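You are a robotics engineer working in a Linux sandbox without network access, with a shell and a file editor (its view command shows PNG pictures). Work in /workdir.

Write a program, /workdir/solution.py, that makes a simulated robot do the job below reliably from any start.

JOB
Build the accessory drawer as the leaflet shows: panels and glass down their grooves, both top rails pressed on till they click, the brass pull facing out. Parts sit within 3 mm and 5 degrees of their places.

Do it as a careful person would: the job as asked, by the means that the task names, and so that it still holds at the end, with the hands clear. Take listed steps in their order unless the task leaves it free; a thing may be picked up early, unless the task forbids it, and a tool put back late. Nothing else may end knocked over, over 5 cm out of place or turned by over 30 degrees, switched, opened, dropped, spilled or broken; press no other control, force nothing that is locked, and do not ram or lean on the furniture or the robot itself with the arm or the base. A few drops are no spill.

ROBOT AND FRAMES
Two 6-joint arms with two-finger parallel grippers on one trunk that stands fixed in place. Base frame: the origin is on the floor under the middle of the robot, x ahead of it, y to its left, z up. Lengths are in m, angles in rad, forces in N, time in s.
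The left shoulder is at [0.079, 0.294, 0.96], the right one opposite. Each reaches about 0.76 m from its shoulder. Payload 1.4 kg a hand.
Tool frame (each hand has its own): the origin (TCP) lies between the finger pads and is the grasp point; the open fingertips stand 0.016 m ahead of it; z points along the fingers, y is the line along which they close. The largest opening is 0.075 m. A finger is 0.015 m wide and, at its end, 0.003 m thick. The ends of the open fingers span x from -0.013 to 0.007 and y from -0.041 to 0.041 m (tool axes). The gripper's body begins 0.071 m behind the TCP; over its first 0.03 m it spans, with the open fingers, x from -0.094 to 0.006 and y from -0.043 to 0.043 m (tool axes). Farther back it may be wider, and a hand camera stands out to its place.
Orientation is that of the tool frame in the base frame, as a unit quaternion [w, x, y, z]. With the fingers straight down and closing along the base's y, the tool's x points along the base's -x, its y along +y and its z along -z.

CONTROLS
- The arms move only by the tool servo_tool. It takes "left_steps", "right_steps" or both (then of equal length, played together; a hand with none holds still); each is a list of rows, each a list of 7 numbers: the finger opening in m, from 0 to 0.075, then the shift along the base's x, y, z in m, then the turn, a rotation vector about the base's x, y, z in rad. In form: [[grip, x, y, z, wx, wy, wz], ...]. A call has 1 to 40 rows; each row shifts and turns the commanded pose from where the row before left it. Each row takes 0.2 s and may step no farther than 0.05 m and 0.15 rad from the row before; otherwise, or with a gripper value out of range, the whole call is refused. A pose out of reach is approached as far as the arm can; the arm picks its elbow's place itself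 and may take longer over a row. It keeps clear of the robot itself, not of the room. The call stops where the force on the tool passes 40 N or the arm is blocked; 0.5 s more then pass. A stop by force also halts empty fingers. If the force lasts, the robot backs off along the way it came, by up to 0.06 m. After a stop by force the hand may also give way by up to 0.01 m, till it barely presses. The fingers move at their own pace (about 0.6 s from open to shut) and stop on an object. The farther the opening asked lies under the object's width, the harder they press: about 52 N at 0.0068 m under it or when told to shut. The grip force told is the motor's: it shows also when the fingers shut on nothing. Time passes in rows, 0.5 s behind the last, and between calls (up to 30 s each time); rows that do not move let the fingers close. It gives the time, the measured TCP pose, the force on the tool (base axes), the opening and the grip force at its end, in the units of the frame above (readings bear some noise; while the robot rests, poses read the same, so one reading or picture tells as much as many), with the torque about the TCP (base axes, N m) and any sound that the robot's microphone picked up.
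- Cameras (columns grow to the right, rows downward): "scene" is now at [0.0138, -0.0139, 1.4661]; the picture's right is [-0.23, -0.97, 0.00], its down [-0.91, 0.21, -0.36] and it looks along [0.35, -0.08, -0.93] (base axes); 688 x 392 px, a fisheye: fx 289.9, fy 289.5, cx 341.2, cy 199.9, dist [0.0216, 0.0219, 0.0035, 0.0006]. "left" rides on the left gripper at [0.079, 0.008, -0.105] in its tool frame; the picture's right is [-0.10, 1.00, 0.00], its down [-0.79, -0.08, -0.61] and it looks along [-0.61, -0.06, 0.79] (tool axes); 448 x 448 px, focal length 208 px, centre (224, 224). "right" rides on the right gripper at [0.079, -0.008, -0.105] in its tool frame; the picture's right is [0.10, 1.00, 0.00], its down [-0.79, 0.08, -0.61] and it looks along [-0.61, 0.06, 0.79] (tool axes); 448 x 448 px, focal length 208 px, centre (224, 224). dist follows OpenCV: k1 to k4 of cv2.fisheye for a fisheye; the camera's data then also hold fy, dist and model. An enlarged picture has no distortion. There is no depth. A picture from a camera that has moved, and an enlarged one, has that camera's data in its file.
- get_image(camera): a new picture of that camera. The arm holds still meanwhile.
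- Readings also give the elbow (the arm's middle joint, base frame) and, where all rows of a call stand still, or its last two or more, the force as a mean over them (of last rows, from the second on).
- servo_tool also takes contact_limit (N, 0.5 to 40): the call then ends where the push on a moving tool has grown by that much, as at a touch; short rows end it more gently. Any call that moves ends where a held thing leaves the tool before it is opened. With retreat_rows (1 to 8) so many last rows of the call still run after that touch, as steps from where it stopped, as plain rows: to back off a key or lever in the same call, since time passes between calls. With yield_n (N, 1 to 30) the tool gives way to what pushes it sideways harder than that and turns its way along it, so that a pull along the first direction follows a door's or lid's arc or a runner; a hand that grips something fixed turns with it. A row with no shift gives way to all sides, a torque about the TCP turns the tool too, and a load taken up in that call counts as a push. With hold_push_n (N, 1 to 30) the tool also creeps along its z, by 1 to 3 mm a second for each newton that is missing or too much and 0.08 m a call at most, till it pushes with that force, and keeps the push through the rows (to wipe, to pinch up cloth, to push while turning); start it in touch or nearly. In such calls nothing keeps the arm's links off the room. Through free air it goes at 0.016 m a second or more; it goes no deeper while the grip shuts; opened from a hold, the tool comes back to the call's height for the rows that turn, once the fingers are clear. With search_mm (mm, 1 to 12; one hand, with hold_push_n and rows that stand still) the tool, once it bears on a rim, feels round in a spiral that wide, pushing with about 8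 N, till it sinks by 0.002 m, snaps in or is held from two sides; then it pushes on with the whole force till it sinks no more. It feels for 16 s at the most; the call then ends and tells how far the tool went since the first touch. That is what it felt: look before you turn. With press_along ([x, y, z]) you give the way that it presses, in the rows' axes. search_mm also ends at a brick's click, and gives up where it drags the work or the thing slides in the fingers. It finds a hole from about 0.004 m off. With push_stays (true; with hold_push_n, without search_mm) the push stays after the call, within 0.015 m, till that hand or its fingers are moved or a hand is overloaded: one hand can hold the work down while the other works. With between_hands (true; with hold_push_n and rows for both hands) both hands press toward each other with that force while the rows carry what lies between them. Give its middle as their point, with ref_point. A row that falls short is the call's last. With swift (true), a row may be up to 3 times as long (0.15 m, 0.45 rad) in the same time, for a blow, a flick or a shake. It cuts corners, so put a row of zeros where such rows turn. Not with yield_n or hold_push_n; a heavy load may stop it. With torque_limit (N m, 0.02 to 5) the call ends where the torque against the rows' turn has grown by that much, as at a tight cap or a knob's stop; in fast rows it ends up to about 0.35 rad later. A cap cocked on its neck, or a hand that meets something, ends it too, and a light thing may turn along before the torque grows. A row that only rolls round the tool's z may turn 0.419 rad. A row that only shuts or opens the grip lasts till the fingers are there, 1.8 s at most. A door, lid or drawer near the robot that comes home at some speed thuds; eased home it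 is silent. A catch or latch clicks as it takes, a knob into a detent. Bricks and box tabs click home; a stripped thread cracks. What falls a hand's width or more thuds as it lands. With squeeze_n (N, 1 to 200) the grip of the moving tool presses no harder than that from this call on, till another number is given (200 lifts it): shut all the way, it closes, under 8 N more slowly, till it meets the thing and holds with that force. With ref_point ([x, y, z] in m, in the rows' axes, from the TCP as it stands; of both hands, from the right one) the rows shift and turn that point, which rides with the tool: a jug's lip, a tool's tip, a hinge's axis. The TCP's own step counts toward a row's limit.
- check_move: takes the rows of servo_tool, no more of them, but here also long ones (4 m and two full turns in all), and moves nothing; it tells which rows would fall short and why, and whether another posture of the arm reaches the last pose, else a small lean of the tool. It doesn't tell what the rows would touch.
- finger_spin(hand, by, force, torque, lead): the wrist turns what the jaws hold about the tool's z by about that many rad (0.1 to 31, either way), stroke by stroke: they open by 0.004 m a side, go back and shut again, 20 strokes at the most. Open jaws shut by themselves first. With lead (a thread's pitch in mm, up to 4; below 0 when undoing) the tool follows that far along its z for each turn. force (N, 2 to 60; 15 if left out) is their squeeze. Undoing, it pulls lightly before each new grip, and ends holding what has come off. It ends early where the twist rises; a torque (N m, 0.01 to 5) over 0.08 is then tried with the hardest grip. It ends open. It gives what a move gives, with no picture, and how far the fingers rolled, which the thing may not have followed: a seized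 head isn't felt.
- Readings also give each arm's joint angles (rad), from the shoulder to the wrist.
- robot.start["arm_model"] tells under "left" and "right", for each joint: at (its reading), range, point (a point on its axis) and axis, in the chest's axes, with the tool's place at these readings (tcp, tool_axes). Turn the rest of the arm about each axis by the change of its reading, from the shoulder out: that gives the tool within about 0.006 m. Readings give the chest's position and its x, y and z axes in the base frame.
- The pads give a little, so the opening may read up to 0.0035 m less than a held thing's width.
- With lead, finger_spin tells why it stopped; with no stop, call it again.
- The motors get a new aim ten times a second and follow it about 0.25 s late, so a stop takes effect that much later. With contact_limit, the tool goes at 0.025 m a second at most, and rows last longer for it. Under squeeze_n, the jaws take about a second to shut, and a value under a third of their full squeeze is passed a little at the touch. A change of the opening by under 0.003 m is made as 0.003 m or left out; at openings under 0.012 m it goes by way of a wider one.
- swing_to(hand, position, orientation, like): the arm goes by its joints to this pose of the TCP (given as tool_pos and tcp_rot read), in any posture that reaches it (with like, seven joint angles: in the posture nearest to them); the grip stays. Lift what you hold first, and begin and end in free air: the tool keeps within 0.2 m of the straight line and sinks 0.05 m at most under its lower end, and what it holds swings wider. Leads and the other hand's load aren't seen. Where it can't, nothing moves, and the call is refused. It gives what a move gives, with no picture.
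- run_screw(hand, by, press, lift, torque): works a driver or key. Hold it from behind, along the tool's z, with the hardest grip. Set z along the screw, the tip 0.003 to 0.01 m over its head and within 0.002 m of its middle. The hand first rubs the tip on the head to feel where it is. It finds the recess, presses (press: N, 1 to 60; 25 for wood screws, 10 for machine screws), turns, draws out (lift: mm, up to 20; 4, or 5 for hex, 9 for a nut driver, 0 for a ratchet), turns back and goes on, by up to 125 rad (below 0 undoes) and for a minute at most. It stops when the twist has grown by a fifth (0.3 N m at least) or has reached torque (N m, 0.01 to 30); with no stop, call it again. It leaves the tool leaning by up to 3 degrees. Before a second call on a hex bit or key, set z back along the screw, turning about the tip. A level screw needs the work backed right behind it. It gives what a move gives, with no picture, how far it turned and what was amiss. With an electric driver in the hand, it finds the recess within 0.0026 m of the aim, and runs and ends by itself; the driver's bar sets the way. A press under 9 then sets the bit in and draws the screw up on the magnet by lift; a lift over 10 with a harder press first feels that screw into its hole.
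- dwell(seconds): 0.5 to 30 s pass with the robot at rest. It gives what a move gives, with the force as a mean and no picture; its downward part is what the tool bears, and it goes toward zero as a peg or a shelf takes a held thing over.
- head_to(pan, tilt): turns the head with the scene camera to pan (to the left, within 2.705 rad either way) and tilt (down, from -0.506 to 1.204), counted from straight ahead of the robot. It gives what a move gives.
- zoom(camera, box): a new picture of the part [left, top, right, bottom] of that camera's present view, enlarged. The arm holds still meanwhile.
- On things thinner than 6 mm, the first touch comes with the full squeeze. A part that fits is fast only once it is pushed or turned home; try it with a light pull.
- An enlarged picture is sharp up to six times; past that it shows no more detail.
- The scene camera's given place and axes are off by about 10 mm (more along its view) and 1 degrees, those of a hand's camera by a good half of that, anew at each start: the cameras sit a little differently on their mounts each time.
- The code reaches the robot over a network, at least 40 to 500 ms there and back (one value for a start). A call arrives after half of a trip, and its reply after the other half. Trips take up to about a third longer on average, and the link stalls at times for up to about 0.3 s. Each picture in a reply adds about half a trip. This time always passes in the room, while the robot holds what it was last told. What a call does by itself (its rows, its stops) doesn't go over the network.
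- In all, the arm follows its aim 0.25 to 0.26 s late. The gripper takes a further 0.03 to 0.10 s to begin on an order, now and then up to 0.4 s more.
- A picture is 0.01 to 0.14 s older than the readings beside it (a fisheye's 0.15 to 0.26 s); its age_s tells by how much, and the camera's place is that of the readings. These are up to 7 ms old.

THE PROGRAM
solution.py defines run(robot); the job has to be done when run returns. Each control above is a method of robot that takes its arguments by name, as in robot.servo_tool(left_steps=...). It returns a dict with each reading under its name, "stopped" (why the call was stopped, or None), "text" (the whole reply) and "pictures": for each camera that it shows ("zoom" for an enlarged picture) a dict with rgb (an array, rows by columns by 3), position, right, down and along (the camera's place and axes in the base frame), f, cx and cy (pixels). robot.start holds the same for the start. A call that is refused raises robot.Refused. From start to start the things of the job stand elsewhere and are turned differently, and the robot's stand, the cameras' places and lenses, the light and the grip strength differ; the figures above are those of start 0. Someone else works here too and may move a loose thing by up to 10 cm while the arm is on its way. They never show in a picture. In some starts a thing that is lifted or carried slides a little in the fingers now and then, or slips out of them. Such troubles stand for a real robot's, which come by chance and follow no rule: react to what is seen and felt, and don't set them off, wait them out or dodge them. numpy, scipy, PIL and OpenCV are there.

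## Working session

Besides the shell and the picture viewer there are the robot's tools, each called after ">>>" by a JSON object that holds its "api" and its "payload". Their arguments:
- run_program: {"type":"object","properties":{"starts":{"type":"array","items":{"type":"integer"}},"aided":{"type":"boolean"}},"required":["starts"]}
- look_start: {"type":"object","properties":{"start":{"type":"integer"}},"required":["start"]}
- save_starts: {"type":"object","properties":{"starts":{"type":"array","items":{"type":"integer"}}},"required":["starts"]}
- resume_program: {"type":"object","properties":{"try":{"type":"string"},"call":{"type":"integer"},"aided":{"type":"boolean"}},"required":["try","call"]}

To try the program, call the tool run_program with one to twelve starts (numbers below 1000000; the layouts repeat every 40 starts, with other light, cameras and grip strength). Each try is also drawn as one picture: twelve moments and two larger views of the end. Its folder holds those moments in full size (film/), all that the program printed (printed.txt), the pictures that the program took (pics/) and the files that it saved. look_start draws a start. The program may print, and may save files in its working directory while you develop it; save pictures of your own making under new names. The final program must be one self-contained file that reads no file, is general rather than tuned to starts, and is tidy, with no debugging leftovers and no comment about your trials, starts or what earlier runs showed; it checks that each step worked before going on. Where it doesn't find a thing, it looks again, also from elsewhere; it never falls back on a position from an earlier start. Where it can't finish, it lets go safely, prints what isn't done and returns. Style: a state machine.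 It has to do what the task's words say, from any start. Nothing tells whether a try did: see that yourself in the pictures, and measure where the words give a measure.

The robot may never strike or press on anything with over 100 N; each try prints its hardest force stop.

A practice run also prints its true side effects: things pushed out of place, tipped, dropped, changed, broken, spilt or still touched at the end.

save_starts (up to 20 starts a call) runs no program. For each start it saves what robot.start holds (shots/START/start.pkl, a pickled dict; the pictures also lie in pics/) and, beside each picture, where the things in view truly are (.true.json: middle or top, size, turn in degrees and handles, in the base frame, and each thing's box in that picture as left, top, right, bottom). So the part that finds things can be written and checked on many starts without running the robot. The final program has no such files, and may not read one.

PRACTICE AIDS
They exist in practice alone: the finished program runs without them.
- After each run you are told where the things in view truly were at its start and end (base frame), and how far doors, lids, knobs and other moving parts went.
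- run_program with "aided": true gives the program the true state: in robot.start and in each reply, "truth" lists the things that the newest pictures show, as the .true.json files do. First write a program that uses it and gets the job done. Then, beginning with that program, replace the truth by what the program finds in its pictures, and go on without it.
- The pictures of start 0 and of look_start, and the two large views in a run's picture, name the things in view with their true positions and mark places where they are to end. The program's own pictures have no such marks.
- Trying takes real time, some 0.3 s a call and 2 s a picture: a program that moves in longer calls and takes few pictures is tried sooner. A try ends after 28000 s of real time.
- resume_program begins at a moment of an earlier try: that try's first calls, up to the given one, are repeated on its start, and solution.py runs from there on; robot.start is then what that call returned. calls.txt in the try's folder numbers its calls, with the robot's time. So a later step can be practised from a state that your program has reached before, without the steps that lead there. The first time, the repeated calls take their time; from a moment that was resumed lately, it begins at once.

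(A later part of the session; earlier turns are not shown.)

```bash
cd /workdir && cat src/a_geom.py src/b_vision.py
```

```text
"""Builds the accessory drawer: back, sides, glass, top rails, brass pull.

Every part has an edge model that is fitted to the pictures of the head and hand
cameras. A part is carried to just above its place, steered in by sight from two
sides, lowered, and checked again after the hand has left it.
"""
from contextlib import suppress
from functools import cached_property
from itertools import cycle, islice, product

import cv2
import numpy as np
from scipy.optimize import least_squares
from scipy.spatial.transform import Rotation

MM = 0.001
DEG = np.pi / 180
HANDS = ('left', 'right')
BOARD_TOP = 0.748
WIDEST = 0.075


# ---------------------------------------------------------------- poses

def rot(vector):
    return cv2.Rodrigues(np.asarray(vector, float).reshape(3))[0]


def rot_x(angle):
    return rot([angle, 0, 0])


def rot_y(angle):
    return rot([0, angle, 0])


def rot_z(angle):
    return rot([0, 0, angle])


def rotvec(matrix):
    return Rotation.from_matrix(matrix).as_rotvec()


def pose(turn=np.eye(3), place=(0, 0, 0)):
    out = np.eye(4)
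    out[:3, :3] = turn
    out[:3, 3] = place
    return out


def shift(x=0.0, y=0.0, z=0.0):
    return pose(place=(x, y, z))


def spot(x, y, z, yaw=0):
    """A level pose, from millimetres and degrees."""
    return pose(rot_z(yaw * DEG), np.array([x, y, z]) * MM)


def raised(frames, height):
    return shift(z=height) @ frames


def drawn_back(tools, distance, along_fingers):
    return tools @ shift(z=-distance) if along_fingers else raised(tools, distance)


def flat_pose(x, y, yaw, z=BOARD_TOP):
    return pose(rot_z(yaw), (x, y, z))


def inv(frame):
    return np.linalg.inv(frame)


def from_twist(twist):
    return pose(rot(twist[:3]), twist[3:])


def to_twist(frame):
    return np.r_[rotvec(frame[:3, :3]), frame[:3, 3]]


def twist_map(frame):
    """Takes a small twist of the parent to the same twist in this frame's own axes."""
    lever = np.eye(6)
    lever[3:, :3] = np.cross(np.eye(3), frame[:3, 3]).T
    return np.kron(np.eye(2), frame[:3, :3].T) @ lever


def between(start, end, share):
    return start @ from_twist(share * to_twist(inv(start) @ end))


def apply(frame, points):
    return points @ np.swapaxes(frame[..., :3, :3], -1, -2) + frame[..., None, :3, 3]


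def yaw_of(frame):
    return np.arctan2(frame[..., 1, 0], frame[..., 0, 0])


def near(one, other, degrees, millimetres):
    twist = to_twist(inv(one) @ other)
    return norm(twist[:3]) < degrees * DEG and norm(twist[3:]) < millimetres * MM


def norm(vectors):
    return np.linalg.norm(vectors, axis=-1)


def spread(degrees, millimetres):
    """Covariance of a pose from its standard deviations about and along its axes."""
    deviations = np.r_[np.ones(3) * degrees * DEG, np.ones(3) * millimetres * MM]
    return np.diag(deviations ** 2 + 1e-14)


def tool_turn(yaw, lean):
    """Fingers down, leaning by `lean` toward the heading `yaw`."""
    return rot_z(yaw) @ rot_y(np.pi - lean)


# ---------------------------------------------------------------- shapes (in mm)

def rectangle(x0, x1, y0, y1, z):
    return [(x0, y0, z), (x1, y0, z), (x1, y1, z), (x0, y1, z)]


def block(x0, x1, y0, y1, z0, z1):
    return np.array(rectangle(x0, x1, y0, y1, z0) + rectangle(x0, x1, y0, y1, z1), float)


def chain(points):
    return list(zip(points[:-1], points[1:]))


def loop(points):
    return chain(list(points) + [points[0]])


def prism_lines(near, far):
    return loop(near) + loop(far) + list(zip(near, far))


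def block_lines(corners):
    return prism_lines(corners[:4], corners[4:])


def points_along(lines, step):
    """Points on the lines, the lines' directions there, and a rank to thin them by."""
    lines = np.array(lines, float).reshape(-1, 2, 3)
    way = lines[:, 1] - lines[:, 0]
    counts = np.ceil(norm(way) / step).astype(int)
    line = np.repeat(np.arange(len(lines)), counts)
    index = np.arange(len(line))
    share = (index - (np.cumsum(counts) - counts)[line] + 0.5) / counts[line]
    return ((lines[line, 0] + way[line] * share[:, None]) * MM,
            way[line] / norm(way[line])[:, None], index * 0.618034 % 1)


class Shape:
    """Convex blocks that hide and obstruct, and the edges that show in pictures."""
    FACES = np.array([(0, 1, 2), (4, 5, 6), (0, 1, 5), (1, 2, 6), (2, 3, 7), (3, 0, 4)])

    def __init__(self, blocks, lines=(), tint=None, clear=False, coarse=8):
        self.corners = np.array(blocks, float) * MM
        a, b, c = np.moveaxis(self.corners[:, self.FACES], 2, 0)
        normal = np.cross(b - a, c - a)
        outward = np.sign((normal * (a - self.corners.mean(1, keepdims=True))).sum(2))
        normal *= (outward / norm(normal))[..., None]
        self.planes = np.concatenate([normal, -(normal * a).sum(2, keepdims=True)], 2)
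        self.points, self.tangents, self.rank = points_along(lines, 1)
        every = self.corners.reshape(-1, 3)
        ribs = points_along([line for b in blocks for line in block_lines(b)], coarse)[0]
        self.hull = np.unique(np.vstack([ribs, every]).round(4), axis=0)
        self.half = every.max(0)
        self.box = block(*np.c_[every.min(0), every.max(0)].ravel())
        self.tint = tint
        self.clear = clear


GREEN = np.array([-60.0, 60.0, 0.0])
AMBER = np.array([15.0, 0.0, -15.0])
DARK = np.array([-15.0, -15.0, -15.0])
FLOOR_TOP, POST_TOP, PIN_TOP, PANEL_HALF, NOTCH, RACK_TOP = 16, 88, 97, 35.6, 6, 13.6
HOLES = (-104, 104)


def post_parts(groove):
    """Blocks and lines of a corner post, measured inward from the drawer's corner."""
    side, lead, mouth = 4.4, 1.5, POST_TOP - 5
    blocks = [block(9, 13, 4, 8, POST_TOP, PIN_TOP)]
    for extra, top in ((0, mouth), (lead, POST_TOP)):
        a, b = side + extra, groove + extra
        blocks += [block(0, 16.4 - extra, 0, 16.4 - extra, 1, top), block(0, 22, 0, 11 - b, 1, top),
                   block(0, 11 - a, 0, 22, 1, top), block(11 + a, 22, 11 + b, 22, 1, top)]
    a, b, core = side + lead, groove + lead, 16.4 - lead
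    outline = [(0, 0), (22, 0), (22, 11 - b), (core, 11 - b), (core, core), (11 - a, core), (11 - a, 22), (0, 22)]
    lines = loop([(x, y, POST_TOP) for x, y in outline]) + loop(rectangle(11 + a, 22, 11 + b, 22, POST_TOP))
    lines += [((x, y, FLOOR_TOP), (x, y, POST_TOP)) for x in (0, 22) for y in (0, 22)]
    for s in (-1, 1):
        lines += [((22, 11 + s * groove, FLOOR_TOP), (22, 11 + s * groove, mouth)),
                  ((11 + s * side, 22, FLOOR_TOP), (11 + s * side, 22, mouth))]
    return np.array(blocks), np.array(lines, float)


def drawer_shape():
    blocks = [block(-149.8, 149.8, -109.8, 109.8, 0, FLOOR_TOP - 0.2)]
    lines = loop(blocks[0][4:]) + loop(rectangle(-149.8, 149.8, -109.8, 109.8, 0.7))
    lines += loop(rectangle(-126, 126, -86, 86, FLOOR_TOP + 0.4))
    for sy, groove in ((1, 4.4), (-1, 2.3)):
        for sx in (1, -1):
            for whole, piece in zip((blocks, lines), post_parts(groove)):
                whole += list(piece * [-sx, -sy, 1] + [150 * sx, 110 * sy, 0])
    return Shape(blocks, lines)


def board_shape():
    fittings = [block(-278, -222, -138, -134, 0, 16)]
    for x, half, places in ((215, 2, (-90, 90)), (280, 4, (-90, 90)), (-215, 4, (-30, 90)), (-280, 4, (-30, 90))):
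        fittings += [block(x + s * (half + 0.8), x + s * (half + 6.6), y - 7.8, y + 7.8, 0, RACK_TOP)
                     for y in places for s in (-1, 1)]
    fittings += [block(x - 19.8, x + 19.8, y - 6.8, y + 6.8, 0, 8) for x in (-355, 355) for y in (-60, 60)]
    lines = loop(rectangle(-437.5, 437.5, -167.5, 167.5, 0.2)) + [line for b in fittings for line in block_lines(b)]
    return Shape([block(-440, 440, -170, 170, -8, 0)] + fittings, lines, coarse=50)


def table_shape():
    return Shape([block(140, 1200, -1200, 1200, 600, 740)], coarse=500)


def trunk_shape():
    return Shape([block(-200, 150, -430, 430, 600, 872), block(-100, 70, -80, 80, 872, 1130)], coarse=500)


def backdrop_shape():
    """The clothes and the leaflet behind the board."""
    return Shape([block(-500, 500, 195, 600, -8, 87), block(190, 700, 225, 600, -8, 260)], coarse=500)


def panel_shape(half):
    body = block(-half, half, -4, 4, -PANEL_HALF, PANEL_HALF)
    lines = [line for y in (-4, 4) for s in (-1, 1) for line in (
        ((2 - half, y, s * PANEL_HALF), (half - 2, y, s * PANEL_HALF)),
        ((s * half, y, 2 - PANEL_HALF), (s * half, y, PANEL_HALF - 2)))]
    return Shape([body], lines + lines[1::2])


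def glass_shape():
    top, notch = PANEL_HALF, PANEL_HALF - NOTCH
    outline = [(-133, -top), (133, -top), (133, top), (27.5, top),
               (24.5, notch), (-24.5, notch), (-27.5, top), (-133, top)]
    blocks = [block(-133, 133, -2, 2, -top, notch)] + [block(27.5 * s, 133 * s, -2, 2, 0, top) for s in (-1, 1)]
    return Shape(blocks, prism_lines(*([(x, y, z) for x, z in outline] for y in (-2, 2))), GREEN, clear=True)


def rail_shape():
    body = block(-109.9, 109.9, -10.9, 10.9, -5.9, 5.9)
    lines = block_lines(body)
    lines += [line for line in lines if line[0][0] == line[1][0]]
    for x in HOLES:
        for z in (-6, 6):
            lines += loop([(x + 3.3 * np.cos(a), 3.3 * np.sin(a), z) for a in np.arange(24) * np.pi / 12]) * 6
    return Shape([body], lines, AMBER)


def pull_shape():
    outline = [(-12.4, -4.7), (-12.25, 8.75), (12.25, 8.75), (12.4, -9), (10.9, -9), (9.2, -6.6), (9.2, 5.4),
               (4.6, 5.4), (4.6, -6.6), (2.9, -9), (1.2, -9), (1.2, 5.4), (-9.5, 5.4), (-9.5, -4.7)]
    near, far = ([(x, y, z) for y, z in outline] for x in (-24, 24))
    blocks = [block(-24, 24, y0, y1, z, 9) for y0, y1, z in (
        (-12.5, 12.5, 5.4), (-12.5, -9.5, -4.7), (1.2, 4.6, -6.6), (9.2, 12.5, -6.6), (1.2, 2.9, -9), (10.9, 12.5, -9))]
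    return Shape(blocks, loop(near) + loop(far) + list(zip(near[:4], far[:4])), AMBER)


def finger_shape(side):
    levels = [(15.8, -5, 2.6), (4, -16, 4.7), (-11.3, -25.8, 7.45), (-41, -45, 19.8), (-55, -100, 25), (-70, -100, 25)]
    cuts = [rectangle(back, 6, 0, side * thick, z) for z, back, thick in levels]
    outline = [(6, side * thick, z) for z, _, thick in levels[3::-1]] + [(6, 0, 15.8)]
    outline += [(back, 0, z) for z, back, _ in levels[:4]]
    return Shape([np.array(a + b, float) for a, b in chain(cuts)], chain(outline), DARK, coarse=12)


def palm_shape():
    """The gripper's body, with points across its underside, between which no panel fits."""
    shape = Shape([block(-100, 7, -50, 50, -94, -65), block(-72, -16, -28, 28, -195, -94),
                   block(-16, 55, -14, 14, -128, -117)], coarse=20)
    shape.hull = np.vstack([shape.hull, np.array(list(product(range(-100, 0, 16), range(-32, 33, 16), [-65]))) * MM])
    return shape


class Body:
    """A frame whose pose is estimated, perhaps riding on another and with a shape."""

    def __init__(self, shape=None, parent=None, frame=np.eye(4)):
        self.shape = shape
        self.parent = parent
        self.expect(frame, spread(0, 0))

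    def expect(self, frame, cov):
        """Set what is believed of the pose before the next pictures are fitted."""
        self.local = self.prior = frame
        self.cov = self.prior_cov = cov

    def loosen(self, cov):
        self.expect(self.local, self.cov + cov)

    def attach(self, parent):
        frame = self.world if parent is None else inv(parent.world) @ self.world
        self.parent = parent
        self.expect(frame, self.cov)

    def rides_on(self, other):
        return self is other or (self.parent is not None and self.parent.rides_on(other))

    @property
    def world(self):
        return self.local if self.parent is None else self.parent.world @ self.local

    @property
    def box(self):
        return apply(self.world, self.shape.box)

    @property
    def blocks(self):
        return apply(self.world, self.shape.corners)

    @property
    def hull(self):
        return apply(self.world, self.shape.hull)

    @property
    def planes(self):
        return self.shape.planes @ inv(self.world)


def clearance(points, bodies, margins=0.0, enough=0.05):
    """Least distance, beyond their margins, of each set of points (..., n, 3) from the bodies."""
    flat = points.reshape(-1, 3).astype(np.float32)
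    least = np.full(len(flat), enough, np.float32)
    for body in bodies:
        box = body.box
        close = np.flatnonzero(((flat > box.min(0) - enough) & (flat < box.max(0) + enough)).all(1))
        if len(close):
            spots = flat[close].T
            found = least[close]
            for planes in body.planes.astype(np.float32):
                found = np.minimum(found, (planes[:, :3] @ spots + planes[:, 3:]).max(0))
            least[close] = found
    return (least.reshape(points.shape[:-1]) - margins).min(-1)


# ---------------------------------------------------------------- fitting edge models

def to_pixels(lens, points):
    """Pixel centres of points given in a camera's frame."""
    x, y, z = np.moveaxis(points, -1, 0)
    if lens.get('model') == 'fisheye':
        radius = np.hypot(x, y) + 1e-12
        angle = np.arctan2(radius, z)
        scale = angle * np.polyval([*lens['dist'][::-1], 1], angle ** 2) / radius
    else:
        scale = 1 / np.maximum(z, 1e-3)
    return np.stack([lens['cx'] - 0.5 + lens['f'] * x * scale,
                     lens['cy'] - 0.5 + lens.get('fy', lens['f']) * y * scale], -1)


def told_pose(picture):
    u, _, v = np.linalg.svd(np.c_[picture['right'], picture['down'], picture['along']])
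    return pose(u @ v, picture['position'])


def sample(image, pixels):
    pixels = pixels.astype(np.float32)
    return cv2.remap(image, pixels[..., 0], pixels[..., 1], cv2.INTER_LINEAR, borderMode=cv2.BORDER_REPLICATE)


def tinge(colours, tint):
    return np.tanh(colours @ tint / (colours.sum(-1) + 30) / 3)


def ray_hits(eye, points, planes, reach=1.0, shrink=0.3 * MM):
    """Whether the rays from the eye through the points enter a block before `reach`."""
    hit = np.zeros(len(points), bool)
    rays = (points - eye).T.astype(np.float32)
    for faces in planes:
        rate = faces[:, :3].astype(np.float32) @ rays + np.float32(1e-12)
        at = -(faces[:, :3] @ eye + faces[:, 3] + shrink).astype(np.float32)[:, None] / rate
        enter = np.where(rate < 0, at, 0).max(0)
        hit |= enter < np.minimum(np.where(rate > 0, at, reach).min(0), reach)
    return hit


class View:
    """One picture and the camera that took it."""

    def __init__(self, picture, camera):
        self.lens = picture
        self.camera = camera
        self.image = cv2.GaussianBlur(np.asarray(picture['rgb'], np.float32), (0, 0), 0.8)
        self.size = np.array(self.image.shape[1::-1])
        self.slopes = [cv2.Scharr(self.image, -1, dx, 1 - dx) / 32 for dx in (1, 0)]
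        lit = self.image[::3, ::3].max(2) < 250
        self.grain = 0.5 + 2 * np.median(np.r_[norm(self.slopes[0][::3, ::3])[lit], 0.5])

    def project(self, points):
        local = apply(inv(self.camera.world), points)
        return to_pixels(self.lens, local), local[..., 2]
< truncated lines 410-468 >
...3, 3)))
        maps = []
        for k in range(8):
            mask = edges & (np.cos(facing - np.float32(k * np.pi / 4)) > 0.8)
            labels = cv2.distanceTransformWithLabels(np.uint8(~mask), cv2.DIST_L2, 5, labelType=cv2.DIST_LABEL_PIXEL)[1]
            labels[[0, -1]] = labels[:, [0, -1]] = 0
            maps.append(np.complex64(np.r_[1e4, np.argwhere(mask) @ [1j, 1]])[labels])
        return np.array(maps)

    def to_edge(self, spots, facing):
        """The way from each spot to the nearest edge that faces as given; pixels are complex numbers here."""
        x, y = (np.clip(part + 0.5, 0, size - 1).astype(int) for part, size in zip((spots.real, spots.imag), self.size))
        return self.nearest_edges[facing, y, x] - spots

    def colours(self, body, scale):
        """What the picture shows along the body's ribs, if these are drawn in toward its middle."""
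        return sample(self.image, self.project(apply(body.world, scale * body.shape.hull[None]))[0])

    def covers(self, body, pixels):
        lens, frame = self.lens, self.camera.world
        rays = np.c_[(pixels + 0.5 - [lens['cx'], lens['cy']]) / lens['f'], np.ones(len(pixels))]
        return ray_hits(frame[:3, 3], apply(frame, rays), body.planes, 5.0, 0.0)


class Fit:
    """Moves uncertain poses until the edges of the bodies lie on those in the views.

    A guess is a change of all unknown poses, counted in their standard deviations.
    """
    TRUST = 0.15

    def __init__(self, views, bodies, unknowns, scenery):
        self.views, self.bodies, self.unknowns, self.scenery = views, bodies, unknowns, scenery
        self.roots = [np.linalg.cholesky(u.prior_cov) for u in unknowns]
        self.size = 6 * len(unknowns)
        self.random = np.random.default_rng(0)
        self.labels = np.zeros((0, 2), int)
        self.matched = np.zeros(0)

    @property
    def moved(self):
        return np.concatenate([np.linalg.solve(root, to_twist(inv(u.prior) @ u.local))
                               for u, root in zip(self.unknowns, self.roots)])

    def move(self, guess):
        for unknown, root, own in zip(self.unknowns, self.roots, guess.reshape(-1, 6)):
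            unknown.local = unknown.prior @ from_twist(root @ own)

    def support(self, bodies=None, views=None):
        """Share of the edge points that found an edge."""
        chosen = (np.isin(self.labels[:, 0], [self.views.index(view) for view in views or self.views])
                  & np.isin(self.labels[:, 1], [self.bodies.index(body) for body in bodies or self.bodies]))
        return self.matched[chosen].sum() / (chosen.sum() + 3)

    def merit(self):
        return self.support() - 0.001 * (self.moved ** 2).sum()

    def refine(self, *widths):
        for width in (*widths, 0.0, 0.0):
            self.improve(width)
        return self

    def search(self, enough=0.9):
        """Settle on the nearest good fit; if it leaves much unexplained, try farther ones."""
        merit, best = self.refine(1.0, 0.25).merit(), self.moved
        if merit > enough:
            return self
        self.move(np.zeros(self.size))
        for width in (1.0, 0.5, 0.5):
            before = merit
            for guess in self.leaps(width):
                self.move(guess)
                if self.refine(0.25, 0.08).merit() > merit:
                    merit, best = self.merit(), self.moved
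            self.move(best)
            if merit > enough or (width < 1 and merit < before + 0.02):
                break
        return self.refine()

    def slope(self, view, body, points, directions):
        """How far the points go along these directions in the picture for each part of a guess."""
        frame = view.camera.world
        local = apply(inv(frame), points)
        zoom = view.lens['f'] / local[:, 2]
        rate = np.c_[directions, -(directions * local[:, :2]).sum(1) / local[:, 2]] * zoom[:, None] @ frame[:3, :3].T
        columns = []
        for unknown, root in zip(self.unknowns, self.roots):
            sign = body.rides_on(unknown) * 1.0 - view.camera.rides_on(unknown)
            pull = rate @ unknown.world[:3, :3]
            columns.append(sign * np.c_[np.cross(apply(inv(unknown.world), points), pull), pull] @ root)
        return np.hstack(columns), np.hypot(0.7, 0.2 * MM * zoom)

    def gather(self, step, most, columns_of):
        """For all edge points: their slope across the edge, their slack, and the given columns."""
        found = {}
        for (v, view), (b, body) in product(enumerate(self.views), enumerate(self.bodies)):
            points, pixels, normals = view.edge_points(body, self.scenery, step, most)
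            if len(points):
                slope, slack = self.slope(view, body, points, normals)
                found[v, b] = (slope, slack, *columns_of(view, body, points, pixels, normals, norm(slope), slack))
        self.labels = np.repeat(list(found), [len(rows[0]) for rows in found.values()], 0).reshape(-1, 2)
        self.matched = np.zeros(len(self.labels))
        return [np.concatenate(column).astype(np.float32) for column in zip(*found.values())]

    def scatter(self, count):
        return self.random.normal(size=(count, self.size)) * self.random.uniform(0.4, 1.5, (count, 1))

    def pulled(self, guesses, slope, grip, miss):
        """The guesses after one step toward edges that hold each point with `grip` and lie `miss` away."""
        exact = slope.astype(float)
        products = (exact[:, :, None] * exact[:, None]).reshape(len(slope), -1)
        stiffness = self.TRUST * (grip @ products).reshape(-1, self.size, self.size) + np.eye(self.size)
        force = self.TRUST * (grip * miss) @ exact - guesses
        return guesses + np.linalg.solve(stiffness, force[..., None])[..., 0], stiffness

    def best_of(self, guesses, scores, count):
        return guesses[np.argsort((guesses ** 2).sum(1) - 4 * self.TRUST * scores)[:count]]

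    def improve(self, width):
        """Look for edges across the model's edges, `width` standard deviations wide, and move onto them."""
        def columns_of(view, body, points, pixels, normals, sway, slack):
            return view.edges_near(body, pixels, normals, np.minimum(3 * width * sway + 4 * slack, 150), 6 if width else 2)

        columns = self.gather(*((7, 150) if width else (4, 400)), columns_of)
        if not columns:
            return
        slope, slack, offset, weight = columns
        offset, weight = offset.T[:, None].copy(), weight.T[:, None].copy()
        start = self.moved

        def closeness(guesses, blur, rows=slice(None)):
            scale = np.hypot(slack[rows], np.float32(blur * width) * norm(slope[rows]))
            miss = offset[..., rows] - (guesses - start).astype(np.float32) @ slope[rows].T
            return 1 / (1 + (miss / scale) ** 2), miss, scale

        def scores(guesses, blur, stride=1):
            rows = slice(None, None, stride)
            return (weight[..., rows] * closeness(guesses, blur, rows)[0]).max(0).sum(1) * stride

        guesses = start[None]
        if width:
            tries = start + width * self.scatter(3000)
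            guesses = np.vstack([guesses, self.best_of(tries, scores(tries, 0.15, len(slope) // 200 + 1), 60)])
        for blur, count in ((0.2, 61), (0.15, 61), (0.1, 40), (0.07, 24), (0.05, 16), (0.03, 12), (0.02, 8), (0.01, 1)):
            close, miss, scale = closeness(guesses, blur)
            grip = weight * (close / scale) ** 2 + 1e-12
            guesses, stiffness = self.pulled(guesses, slope, grip.sum(0), (grip * miss).sum(0) / grip.sum(0))
            guesses = self.best_of(guesses, scores(guesses, blur), count)
        self.matched = ((abs(closeness(guesses, 0)[1]) < 1.6 * slack) & (weight > 0.15)).any(0)[0]
        self.move(guesses[0])
        cov = inv(stiffness[0])
        for k, (unknown, root) in enumerate(zip(self.unknowns, self.roots)):
            unknown.cov = root @ cov[6 * k:6 * k + 6, 6 * k:6 * k + 6] @ root.T

    def leaps(self, width):
        """A few unlike guesses, from all that the doubts allow, that bring the model near edges of its own direction."""
        def columns_of(view, body, points, pixels, normals, sway, slack):
            ways = [self.slope(view, body, points, np.tile(axis, (len(points), 1)))[0] for axis in np.eye(2)]
            return pixels, normals, np.stack(ways, 1)

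        start = self.moved
        columns = self.gather(9, 110 // len(self.views), columns_of)
        if not columns:
            return []
        slope, slack, pixels, normals, ways = columns
        facing = np.round(np.arctan2(normals[:, 1], normals[:, 0]) * 8 / np.pi).astype(int) % 8
        shares = [self.labels[:, 0] == v for v in range(len(self.views))]
        pixels, normals = pixels @ np.complex64([1, 1j]), normals @ np.complex64([1, -1j])
        ways = ways.reshape(-1, self.size).T

        def closeness(guesses, blur):
            spots = pixels + ((guesses - start).astype(np.float32) @ ways).view(np.complex64)
            gaps = np.hstack([view.to_edge(spots[:, own], facing[own]) for view, own in zip(self.views, shares)])
            scale = np.hypot(1.5 * slack, np.float32(blur * width) * norm(slope))
            return 1 / (1 + (gaps.real ** 2 + gaps.imag ** 2) / scale ** 2), gaps, scale

        def best(guesses, blur, count):
            scores = np.concatenate([closeness(some, blur)[0].sum(1) for some in np.array_split(guesses, 8)])
            return self.best_of(guesses, 4 * scores, count)

        def unlike(guesses, count):
            shifts, kept = guesses @ (slope / slack[:, None]).T, []
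            while len(guesses) and len(kept) < count:
                kept.append(guesses[0])
                far = ((shifts - shifts[0]) ** 2).mean(1) > 9
                guesses, shifts = guesses[far], shifts[far]
            return np.array(kept)

        leaders, tries = start[None], start + width * self.scatter(6000)
        for _ in range(3):
            guesses = best(tries, 0.15, 200)
            for blur in (0.3, 0.2, 0.2, 0.15, 0.1, 0.1, 0.05):
                close, gaps, scale = closeness(guesses, blur)
                guesses = self.pulled(guesses, slope, 4 * (close / scale) ** 2, (gaps * normals).real)[0]
            leaders = unlike(best(np.vstack([leaders, guesses]), 0.0, None), 10)
            tries = np.repeat(leaders, 200, 0) + 0.5 * width * self.scatter(200 * len(leaders))
        return leaders[:3]


class Plan:
    """Pictures laid onto a level plane, to search a whole area for an outline."""

    def __init__(self, views, height, area, cell):
        self.xs, self.ys = (np.arange(low, high, cell) for low, high in area)
        self.cell, self.height = cell, height
        grid = np.stack(np.meshgrid(self.xs, self.ys, [height], indexing='ij'), -1)[:, :, 0]
        self.colour = np.zeros(grid.shape, np.float32)
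        self.slopes = np.zeros((2, *grid.shape), np.float32)
        inside = np.full(grid.shape[:2], 3.0)
        for view in views:
            pixels, depth = view.project(grid)
            blur = max(0.3, 0.4 * cell * view.lens['f'] / np.median(depth))
            colour = sample(cv2.GaussianBlur(view.image, (0, 0), blur), pixels)
            border = np.minimum(pixels, view.size - pixels).min(2)
            better = (border > inside) & (depth > 0)
            inside[better], self.colour[better] = border[better], colour[better]
            for axis in (0, 1):
                self.slopes[axis][better] = cv2.Scharr(np.log(colour + 20), -1, axis, 1 - axis)[better] / 32

    def blank(self, eye, blocks):
        """Wipe out what the eye sees of these blocks."""
        mask = np.zeros(self.colour.shape[:2], np.uint8)
        for corners in blocks:
            shadow = eye + (corners - eye) * (self.height - eye[2]) / (corners[:, 2:] - eye[2])
            cells = (shadow[:, 1::-1] - [self.ys[0], self.xs[0]]) / self.cell
            cv2.fillConvexPoly(mask, cv2.convexHull(np.round(cells).astype(np.int32)), 1)
        self.slopes[:, cv2.dilate(mask, np.ones((3, 3), np.uint8)) > 0] = 0

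    def edge_maps(self, tint):
        """For sixteen outward directions, how much each cell looks like such a border."""
        maps = []
        for angle in np.arange(16) * np.pi / 8:
            across = self.slopes[0] * np.cos(angle) + self.slopes[1] * np.sin(angle)
            lengthwise = norm(self.slopes[1] * np.cos(angle) - self.slopes[0] * np.sin(angle))
            edge = norm(across) ** 2 / (norm(across) ** 2 + 0.07 ** 2 + 6 * lengthwise ** 2)
            edge *= 0.75 - 0.25 * np.tanh(across @ tint)
            maps.append(cv2.GaussianBlur(edge.astype(np.float32), (0, 0), 0.7))
        return maps

    def hole_map(self):
        """How much each cell looks like a small dark spot, or lies near one."""
        light = np.log(self.colour[..., 0] + 20)
        ring = np.round(5 * MM / self.cell * np.array([rot_z(a)[:2, 0] for a in np.arange(8) * np.pi / 4]))
        depth = np.min([np.roll(light, step, (0, 1)) for step in ring.astype(int)], 0) - light
        depth *= self.slopes.any((0, 3))
        return cv2.GaussianBlur(cv2.dilate(np.clip(3 * depth, 0, 1), np.ones((3, 3))), (0, 0), 1)

    def find(self, half, tint, yaws, count, cue=0, spots=()):
        """Best places (x, y, yaw) of a rectangle whose sides show and end at its corners, with the cue at these spots."""
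        probes = [(np.array([x, y, 0]), None, 5) for x, y in spots]
        for side, (depth, span) in enumerate([half, half[::-1]] * 2):
            turn, weight = rot_z(side * np.pi / 2), np.sqrt(span)
            inner = np.linspace(-0.85, 0.85, int(1.5 * weight) + 1) * span
            probes += [(turn @ [depth, at, 0], 4 * side, weight / len(inner)) for at in inner]
            probes += [(turn @ [depth, s * (span + beyond), 0], 4 * side, -weight / 10)
                       for s in (-1, 1) for beyond in (10, 20)]
        pad = int((np.hypot(*half) + 30) * MM / self.cell)
        maps = [np.pad(m, pad) for m in self.edge_maps(tint) + [cue * self.slopes.any((0, 3))]]
        rows, columns = self.colour.shape[:2]
        best, best_yaw = np.zeros((2, rows, columns), np.float32)
        for yaw in yaws:
            score, turn = np.zeros((rows, columns), np.float32), rot_z(yaw) * MM / self.cell
            for point, facing, weight in probes:
                i, j = np.round((turn @ point)[:2]).astype(int) + pad
                layer = maps[-1 if facing is None else (facing + round(yaw * 8 / np.pi)) % 16]
                score += np.float32(weight) * layer[i:i + rows, j:j + columns]
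            best_yaw[score > best] = yaw
            best = np.maximum(best, score)
        places = []
        for _ in range(count):
            i, j = np.unravel_index(best.argmax(), best.shape)
            places.append((self.xs[i], self.ys[j], best_yaw[i, j]))
            cv2.circle(best, (int(j), int(i)), int(min(20, half[0] / 2) * MM / self.cell), 0, -1)
        return places
```

```bash
cd /workdir && sed -n 55,120p src/b_vision.py
```

```text
        local = apply(inv(self.camera.world), points)
        return to_pixels(self.lens, local), local[..., 2]

    def frames(self, pixels, depth):
        return (depth > 0.03) & (pixels > 3).all(-1) & (pixels < self.size - 4).all(-1)

    def blocks_in_sight(self, bodies):
        found = [np.zeros((0, 6, 4))]
        for body in bodies:
            pixels, depth = self.project(body.blocks)
            outside = (pixels < 0).all(1).any(1) | (pixels > self.size).all(1).any(1) | (depth < 0).all(1)
            found.append(body.planes[~outside])
        return np.concatenate(found)

    def shows(self, points, bodies):
        """Which of the points are in the picture and not hidden by the bodies."""
        seen = self.frames(*self.project(points))
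        seen[seen] = ~ray_hits(self.camera.world[:3, 3], points[seen], self.blocks_in_sight(bodies))
        return seen

    def edge_points(self, body, scenery, step, most):
        """Visible points on a body's edges: place, pixel, normal in the picture."""
        frame = body.world
        points = apply(frame, body.shape.points)
        pixels, depth = self.project(points)
        along = self.project(points + body.shape.tangents @ frame[:3, :3].T * MM)[0] - pixels
        density = np.minimum(norm(along) / step, 1) * self.frames(pixels, depth)
        keep = body.shape.rank < density * min(1, 2 * most / (density.sum() + 1))
        keep[keep] = self.shows(points[keep], [b for b in scenery if b is not body and not b.shape.clear] + [body])
        along = along[keep] / norm(along[keep])[:, None]
        return points[keep], pixels[keep], along[:, ::-1] * [-1, 1]

    def edges_near(self, body, pixels, normals, reach, count):
        """Offsets along each normal at which the picture has an edge, and how well each suits."""
        steps = np.arange(-np.ceil(reach.max()) - 3, np.ceil(reach.max()) + 4)
        tangents = normals[:, ::-1] * [1, -1]
        line = pixels[:, None] + normals[:, None] * steps[:, None]
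        gx, gy = (sum(sample(slope, line + k * tangents[:, None]) for k in (-2, 0, 2)) / 3 for slope in self.slopes)
        nx, ny = normals.T.astype(np.float32)[..., None, None]
        across, lengthwise = norm(gx * nx + gy * ny), norm(gx * ny - gy * nx)[:, 3:-3]
        before, peak, after = across[:, 2:-4], across[:, 3:-3], across[:, 4:-2]
        weight = peak ** 2 / (peak ** 2 + self.grain ** 2 + 6 * lengthwise ** 2)
        weight *= (peak >= before) & (peak > after) & (weight > 0.3) & (abs(steps[3:-3]) <= reach[:, None])
        if body.shape.tint is not None:
            colour = sample(self.image, line)
            tint = colour @ body.shape.tint / (colour.sum(2) + 30)
            inward = self.covers(body, pixels + 3 * normals) * 1.0 - self.covers(body, pixels - 3 * normals)
            suits = 0.65 + 0.55 * np.tanh((tint[:, 6:] - tint[:, :-6]) * inward[:, None])
            weight = weight * np.maximum(suits, 0.1 if body.shape.clear else 0.55)
        offset = steps[3:-3] + 0.5 * (before - after) / np.minimum(before - 2 * peak + after, -1e-3)
        best = np.argsort(-weight, 1)[:, :count]
        return np.take_along_axis(offset, best, 1), np.take_along_axis(weight, best, 1)

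    @cached_property
    def nearest_edges(self):
        """For eight directions and for every pixel, the nearest edge pixel that faces that way."""
        gx, gy = self.slopes
        doubled = (gx * gx - gy * gy + 2j * gx * gy).sum(2)
        way = 20 * np.sqrt(doubled)
        edges = cv2.Canny(way.real.astype(np.int16), way.imag.astype(np.int16), 25 * self.grain, 50 * self.grain, L2gradient=True) > 0
        facing = np.angle(cv2.blur(doubled.real, (3, 3)) + 1j * cv2.blur(doubled.imag, (3, 3)))
        maps = []
        for k in range(8):
            mask = edges & (np.cos(facing - np.float32(k * np.pi / 4)) > 0.8)
            labels = cv2.distanceTransformWithLabels(np.uint8(~mask), cv2.DIST_L2, 5, labelType=cv2.DIST_LABEL_PIXEL)[1]
            labels[[0, -1]] = labels[:, [0, -1]] = 0
```

```bash
cd /workdir && sed -n 1,290p src/d_world.py
```

```text
# ---------------------------------------------------------------- what is known of the scene

HALF_TURN = spot(0, 0, 0, 180)
HALF_ROLL = pose(rot_x(np.pi))


class Drawer(Body):
    name = 'drawer floor'
    doubt = DOUBT = spread([0, 0, 1.5], [5, 5, 0])
    DEPTH = 0.037
    fallen = False

    def __init__(self):
        super().__init__(drawer_shape())
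        self.failures = []


class Part(Body):
    """A loose part, and the seats in the drawer that it may take.

    DOUBT: how well its pose is known when it is first seen.
    TILTS: yaw, pitch and roll in which it may rest, in degrees.
    RESTS: rolls in which it may be laid down, upright first, each with a cost.
    SIDE_RESTS: the same for turning it over by stages, each with the roll that it settles in and the next one.
    DEPTH: how far the fingers reach down beside it.
    ENTRY: its height over the seat when the guides begin to take it.
    PLAY: how far off it may be then, lengthwise and across.
    MOUTH: how much deeper it must be to have passed the guides' lead-in.
    FLUSH: how far over its seat it may seem to be when it is right down.
    SURE: the share of its edges that must show for it to count as found.
    overturned: whether it has proved to lie upside down, although it looks upright.
    """
    DROPPED = spread([7, 3, 3], 6)
    TURNS = [np.eye(4), HALF_TURN]
    RESTS, SIDE_RESTS = [(0, 0)], []
    MOUTH, FLUSH = 0.004, 0.002
    CLICKS = False
    SURE = 0.7
    rack = None
    fallen = overturned = False

    def __init__(self, name, shape, seats):
        super().__init__(shape)
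        self.name, self.seats = name, seats
        self.ends = shape.half * [[-1, 0, -1], [1, 0, -1]]
        self.half_lying = shape.half
        self.found = False
        self.done = False
        self.failures = []

    @property
    def doubt(self):
        return self.DOUBT

    def lying_at(self, place, last):
        """Poses in which the part may lie at this place (x, y, yaw) after it left the pose `last`, and their doubt."""
        return self.tilted(flat_pose(*place, BOARD_TOP + self.half_lying[2])), self.DOUBT

    def lookalikes(self):
        """Other poses with nearly the same outline, which must not be taken for the present one."""
        return []

    def cues(self, plan):
        """What marks the part on a plan besides its outline, and where."""
        return 0, []

    def colour_suits(self, view):
        return 1

    def offset_from(self, frame):
        """How far the two ends of the part's underside are from where they would be in that pose."""
        return apply(inv(frame) @ self.world, self.ends) - self.ends

    def in_guides(self, frame, entry):
        """Whether the part is on its way down to that pose from the height `entry` over it, or there."""
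        offset = self.offset_from(frame)
        return abs(offset[:, :2]).max() < 0.004 and -0.003 < offset[:, 2].max() < entry - self.MOUTH

    def guided_doubt(self):
        """How the part may lie in its guides."""
        length, _, height = self.shape.half / MM
        return spread(np.array([0.3 / height, 1.5 / length, 0.3 / length]) / DEG, [0.4, 0.3, 2.5])

    def slide_doubt(self):
        """How the part may have slid between the fingers that hold it."""
        to_own = twist_map(self.local)
        return to_own @ spread([0, 5, 0], [4, 0, 0.3 * self.DEPTH / MM]) @ to_own.T

    def end_boxes(self):
        box = block(-0.03, 0.03, -0.02, 0.02, -0.04, min(2 * self.shape.half[2], 0.075))
        return [apply(self.world, box + end) for end in self.ends]

    def tilted(self, frame):
        turns = Rotation.from_euler('ZYX', self.TILTS, degrees=True).as_matrix()
        return [pose(rot_z(yaw_of(frame)) @ turn, frame[:3, 3]) for turn in turns]

    def resting(self, roll):
        """The part's pose when it touches a level plane, rolled by so many degrees."""
        frame = pose(rot_x(roll * DEG))
        return raised(frame, -apply(frame, self.shape.hull)[:, 2].min())

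    def failures_here(self):
        return [task for task in self.failures if near(task.origin, self.world, 360, 30)]


class Panel(Part):
    DOUBT = spread([2, 0.3, 1.5], [6, 4, 0.5])
    TILTS = [(0, 0, 0), (0, 0, 6), (0, 0, -6)]
    DEPTH, ENTRY, PLAY = 0.03, 0.072, np.array([1.0, 0.8]) * MM
    MOUTH, FLUSH = 0.007, 0.003
    SURE = 0.6
    UPRIGHT = np.cos(16 * DEG)

    def __init__(self, name, shape, seats, rack):
        super().__init__(name, shape, seats)
        self.rack = rack
        self.half_lying = np.array([shape.half[0], shape.half[2], 0.011])

    @property
    def fallen(self):
        return self.found and self.world[2, 2] < self.UPRIGHT

    @property
    def doubt(self):
        return self.DROPPED if self.fallen or self.parent else self.DOUBT

    def likeness(self, colours):
        return (tinge(colours, GREEN) if self.shape.clear else colours.min(-1) / 60 - 1.8).clip(0, 1)

    def cues(self, plan):
        alongs = self.shape.half[0] / MM * np.array([-0.85, -0.3, 0.3, 0.85])
        return self.likeness(plan.colour), list(product(alongs, (-20, 20)))

    def colour_suits(self, view):
        return 1 if self.world[2, 2] > self.UPRIGHT else min(1, 0.4 + self.likeness(view.colours(self, 0.7)).mean())

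    def tilted(self, frame):
        if frame[2, 2] > self.UPRIGHT:
            return super().tilted(frame)
        return [frame @ pose(rot_x(roll * DEG)) for roll in (0, 18, -18, 36, -36)]

    def lying_at(self, place, last):
        """A panel topples with its top edge away from where its lower edge was."""
        frame = flat_pose(*place, BOARD_TOP + 0.018)
        side = np.copysign(1, apply(inv(frame) @ last, self.ends)[:, 1].mean())
        return self.tilted(frame @ pose(rot_x(side * 90 * DEG))), self.DROPPED

    def lookalikes(self):
        return [self.world @ pose(rot_y(np.pi))] if self.shape.clear and self.world[2, 2] < self.UPRIGHT else []


class Rail(Part):
    DOUBT = spread([12, 3, 2], [5, 5, 5])
    TILTS = [(0, 0, 0), (0, 5, 0), (0, -5, 0), (0, 0, 28), (0, 0, -28), (0, 0, 90)]
    RESTS = [(0, 0), (48, 20)]
    DEPTH, ENTRY, PLAY = 0.011, 0.009, np.array([0.6, 0.6]) * MM
    CLICKS = True

    def cues(self, plan):
        return plan.hole_map(), [(x, 0) for x in HOLES]


class Pull(Part):
    DOUBT = spread([7, 3, 5], [4, 4, 4])
    TILTS = [(yaw, 0, roll) for yaw in (0, 180) for roll in (4, 16, 32, 90, -90, 180)]
    RESTS = [(16, 0), (38, 2), (-22, 2)]
    SIDE_RESTS = [(105, 25, 90, 38), (-108, 25, -95, -22)]
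    DEPTH, ENTRY, PLAY = 0.012, 0.0144, np.array([1.2, 0.7]) * MM
    TURNS = [np.eye(4)]
    SURE = 0.45

    @staticmethod
    def brassy(colours):
        """Brass is a deeper yellow than wood."""
        red, green, blue = np.moveaxis(colours + 10, -1, 0)
        return (np.log(green / blue * np.sqrt(green / red)) / 0.25 - 1.1).clip(0, 1)

    def likeness(self, colours):
        """The pull's top may glint white."""
        return np.maximum(self.brassy(colours), (colours[..., 1] / 20 - 11).clip(0, 1))

    def cues(self, plan):
        return self.likeness(plan.colour), [(-15, 0), (15, 0)]

    def lookalikes(self):
        return [self.world @ HALF_TURN]

    def colour_suits(self, view):
        middle, rim = view.colours(self, 0.7), view.colours(self, 1)
        return 0.4 + min(0.6, self.likeness(middle).mean(), 8 * self.brassy(rim).mean())


def drawer_parts():
    """The parts in the leaflet's order."""
    level = FLOOR_TOP + PANEL_HALF
    sides = [spot(x, 0, level, 90) for x in (139, -139)]
    rails = [spot(x, 0, POST_TOP + 6, 90) for x in (139, -139)]
    return [Panel('back panel', panel_shape(133), [spot(0, 99, level)], spot(280, 0, PANEL_HALF, 90)),
            Panel('first side panel', panel_shape(93), sides, spot(-215, 30, PANEL_HALF, 90)),
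            Panel('second side panel', panel_shape(93), sides, spot(-280, 30, PANEL_HALF, 90)),
            Panel('glass pane', glass_shape(), [spot(0, -99, level)], spot(215, 0, PANEL_HALF, 90)),
            Rail('first top rail', rail_shape(), rails),
            Rail('second top rail', rail_shape(), rails),
            Pull('brass pull', pull_shape(), [spot(0, -105.9, level + PANEL_HALF - 11.4)])]


class World:
    """Takes pictures, and keeps the poses of the hands and of all things up to date."""
    AREA = ((0.16, 0.8), (-0.8, 0.65))

    def __init__(self, robot):
        self.robot = robot
        self.arms = [Arm(name, robot.start) for name in HANDS]
        self.head = Body()
        self.board = Body(board_shape())
        self.drawer = Drawer()
        self.parts = drawer_parts()
        self.glass = self.parts[3]
        self.table = Body(table_shape())
        self.trunk = Body(trunk_shape())
        self.backdrop = Body(backdrop_shape(), self.board)
        self.clicks = 0

    @property
    def things(self):
        return [self.board, self.drawer] + [part for part in self.parts if part.found]

    @property
    def to_do(self):
        return [part for part in self.parts if not part.done]

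    def other(self, arm):
        return self.arms[1 - self.arms.index(arm)]

    def obstacles(self, *apart):
        return [self.table, self.trunk, self.backdrop] + [t for t in self.things if not any(t.rides_on(b) for b in apart)]

    def free_seats(self, part):
        return [seat for seat in part.seats
                if not any(other.done and near(other.local, seat, 360, 10) for other in self.parts)]

    def listen(self, reply):
        self.clicks += any(word in str(reply.get('heard')) for word in ('snap', 'click'))
        return reply

    def update(self, reading):
        self.listen(reading)
        for arm in self.arms:
            arm.update(reading)

    # pictures

    def zoom(self, name, box):
        return self.listen(self.robot.zoom(camera=name, box=[int(v) for v in box]))['pictures']['zoom']

    def close_view(self, points, arm=None):
        """An enlarged picture of these points, from the head or from a hand."""
        name, camera = (arm.name, arm.camera) if arm else ('scene', self.head)
        lens = self.robot.start['pictures'][name]
        size = np.array(lens['rgb'].shape[1::-1])
        pixels = np.clip(to_pixels(lens, apply(inv(camera.world), points)), 0, size)
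        low, high = pixels.min(0), pixels.max(0)
        half = int(np.clip((high - low).max() / 2 + 6, 40, size.min() / 2))
        middle = np.clip((low + high) // 2, half, size - half)
        return View(self.zoom(name, np.r_[middle - half, middle + half]), camera)

    def hand_views(self, arm, thing=None):
        """The hand camera's picture, and an enlarged one if they are meant to show the small pull."""
        views = [View(self.listen(self.robot.get_image(camera=arm.name))['pictures'][arm.name], arm.camera)]
        if isinstance(thing, Pull):
            views.append(self.close_view(apply(thing.world, 1.8 * thing.shape.box), arm))
        return views

    def overview(self):
        return [View(self.zoom('scene', (x, 100, x + 175, 275)), self.head) for x in (130, 260, 390)]

    # fitting

    def fit(self, views, bodies, unknowns):
        return Fit(views, bodies, unknowns, sum((arm.bodies for arm in self.arms), self.things + [self.trunk]))

    def best_pose(self, body, frames, doubt, views):
        """Fit the body from each of these poses and keep the best, in doubt the first; returns its support."""
        results = []
        for enough in (-np.inf, 0.75):
            for frame in frames:
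                body.expect(frame, doubt)
                support = self.fit(views, [body], [body]).search(enough).support()
                merit = support + 0.03 * (not results) - 0.1 * (body.world[2, 2] < 0.5)
                results.append((merit, support, frame, (body.local, body.cov)))
```

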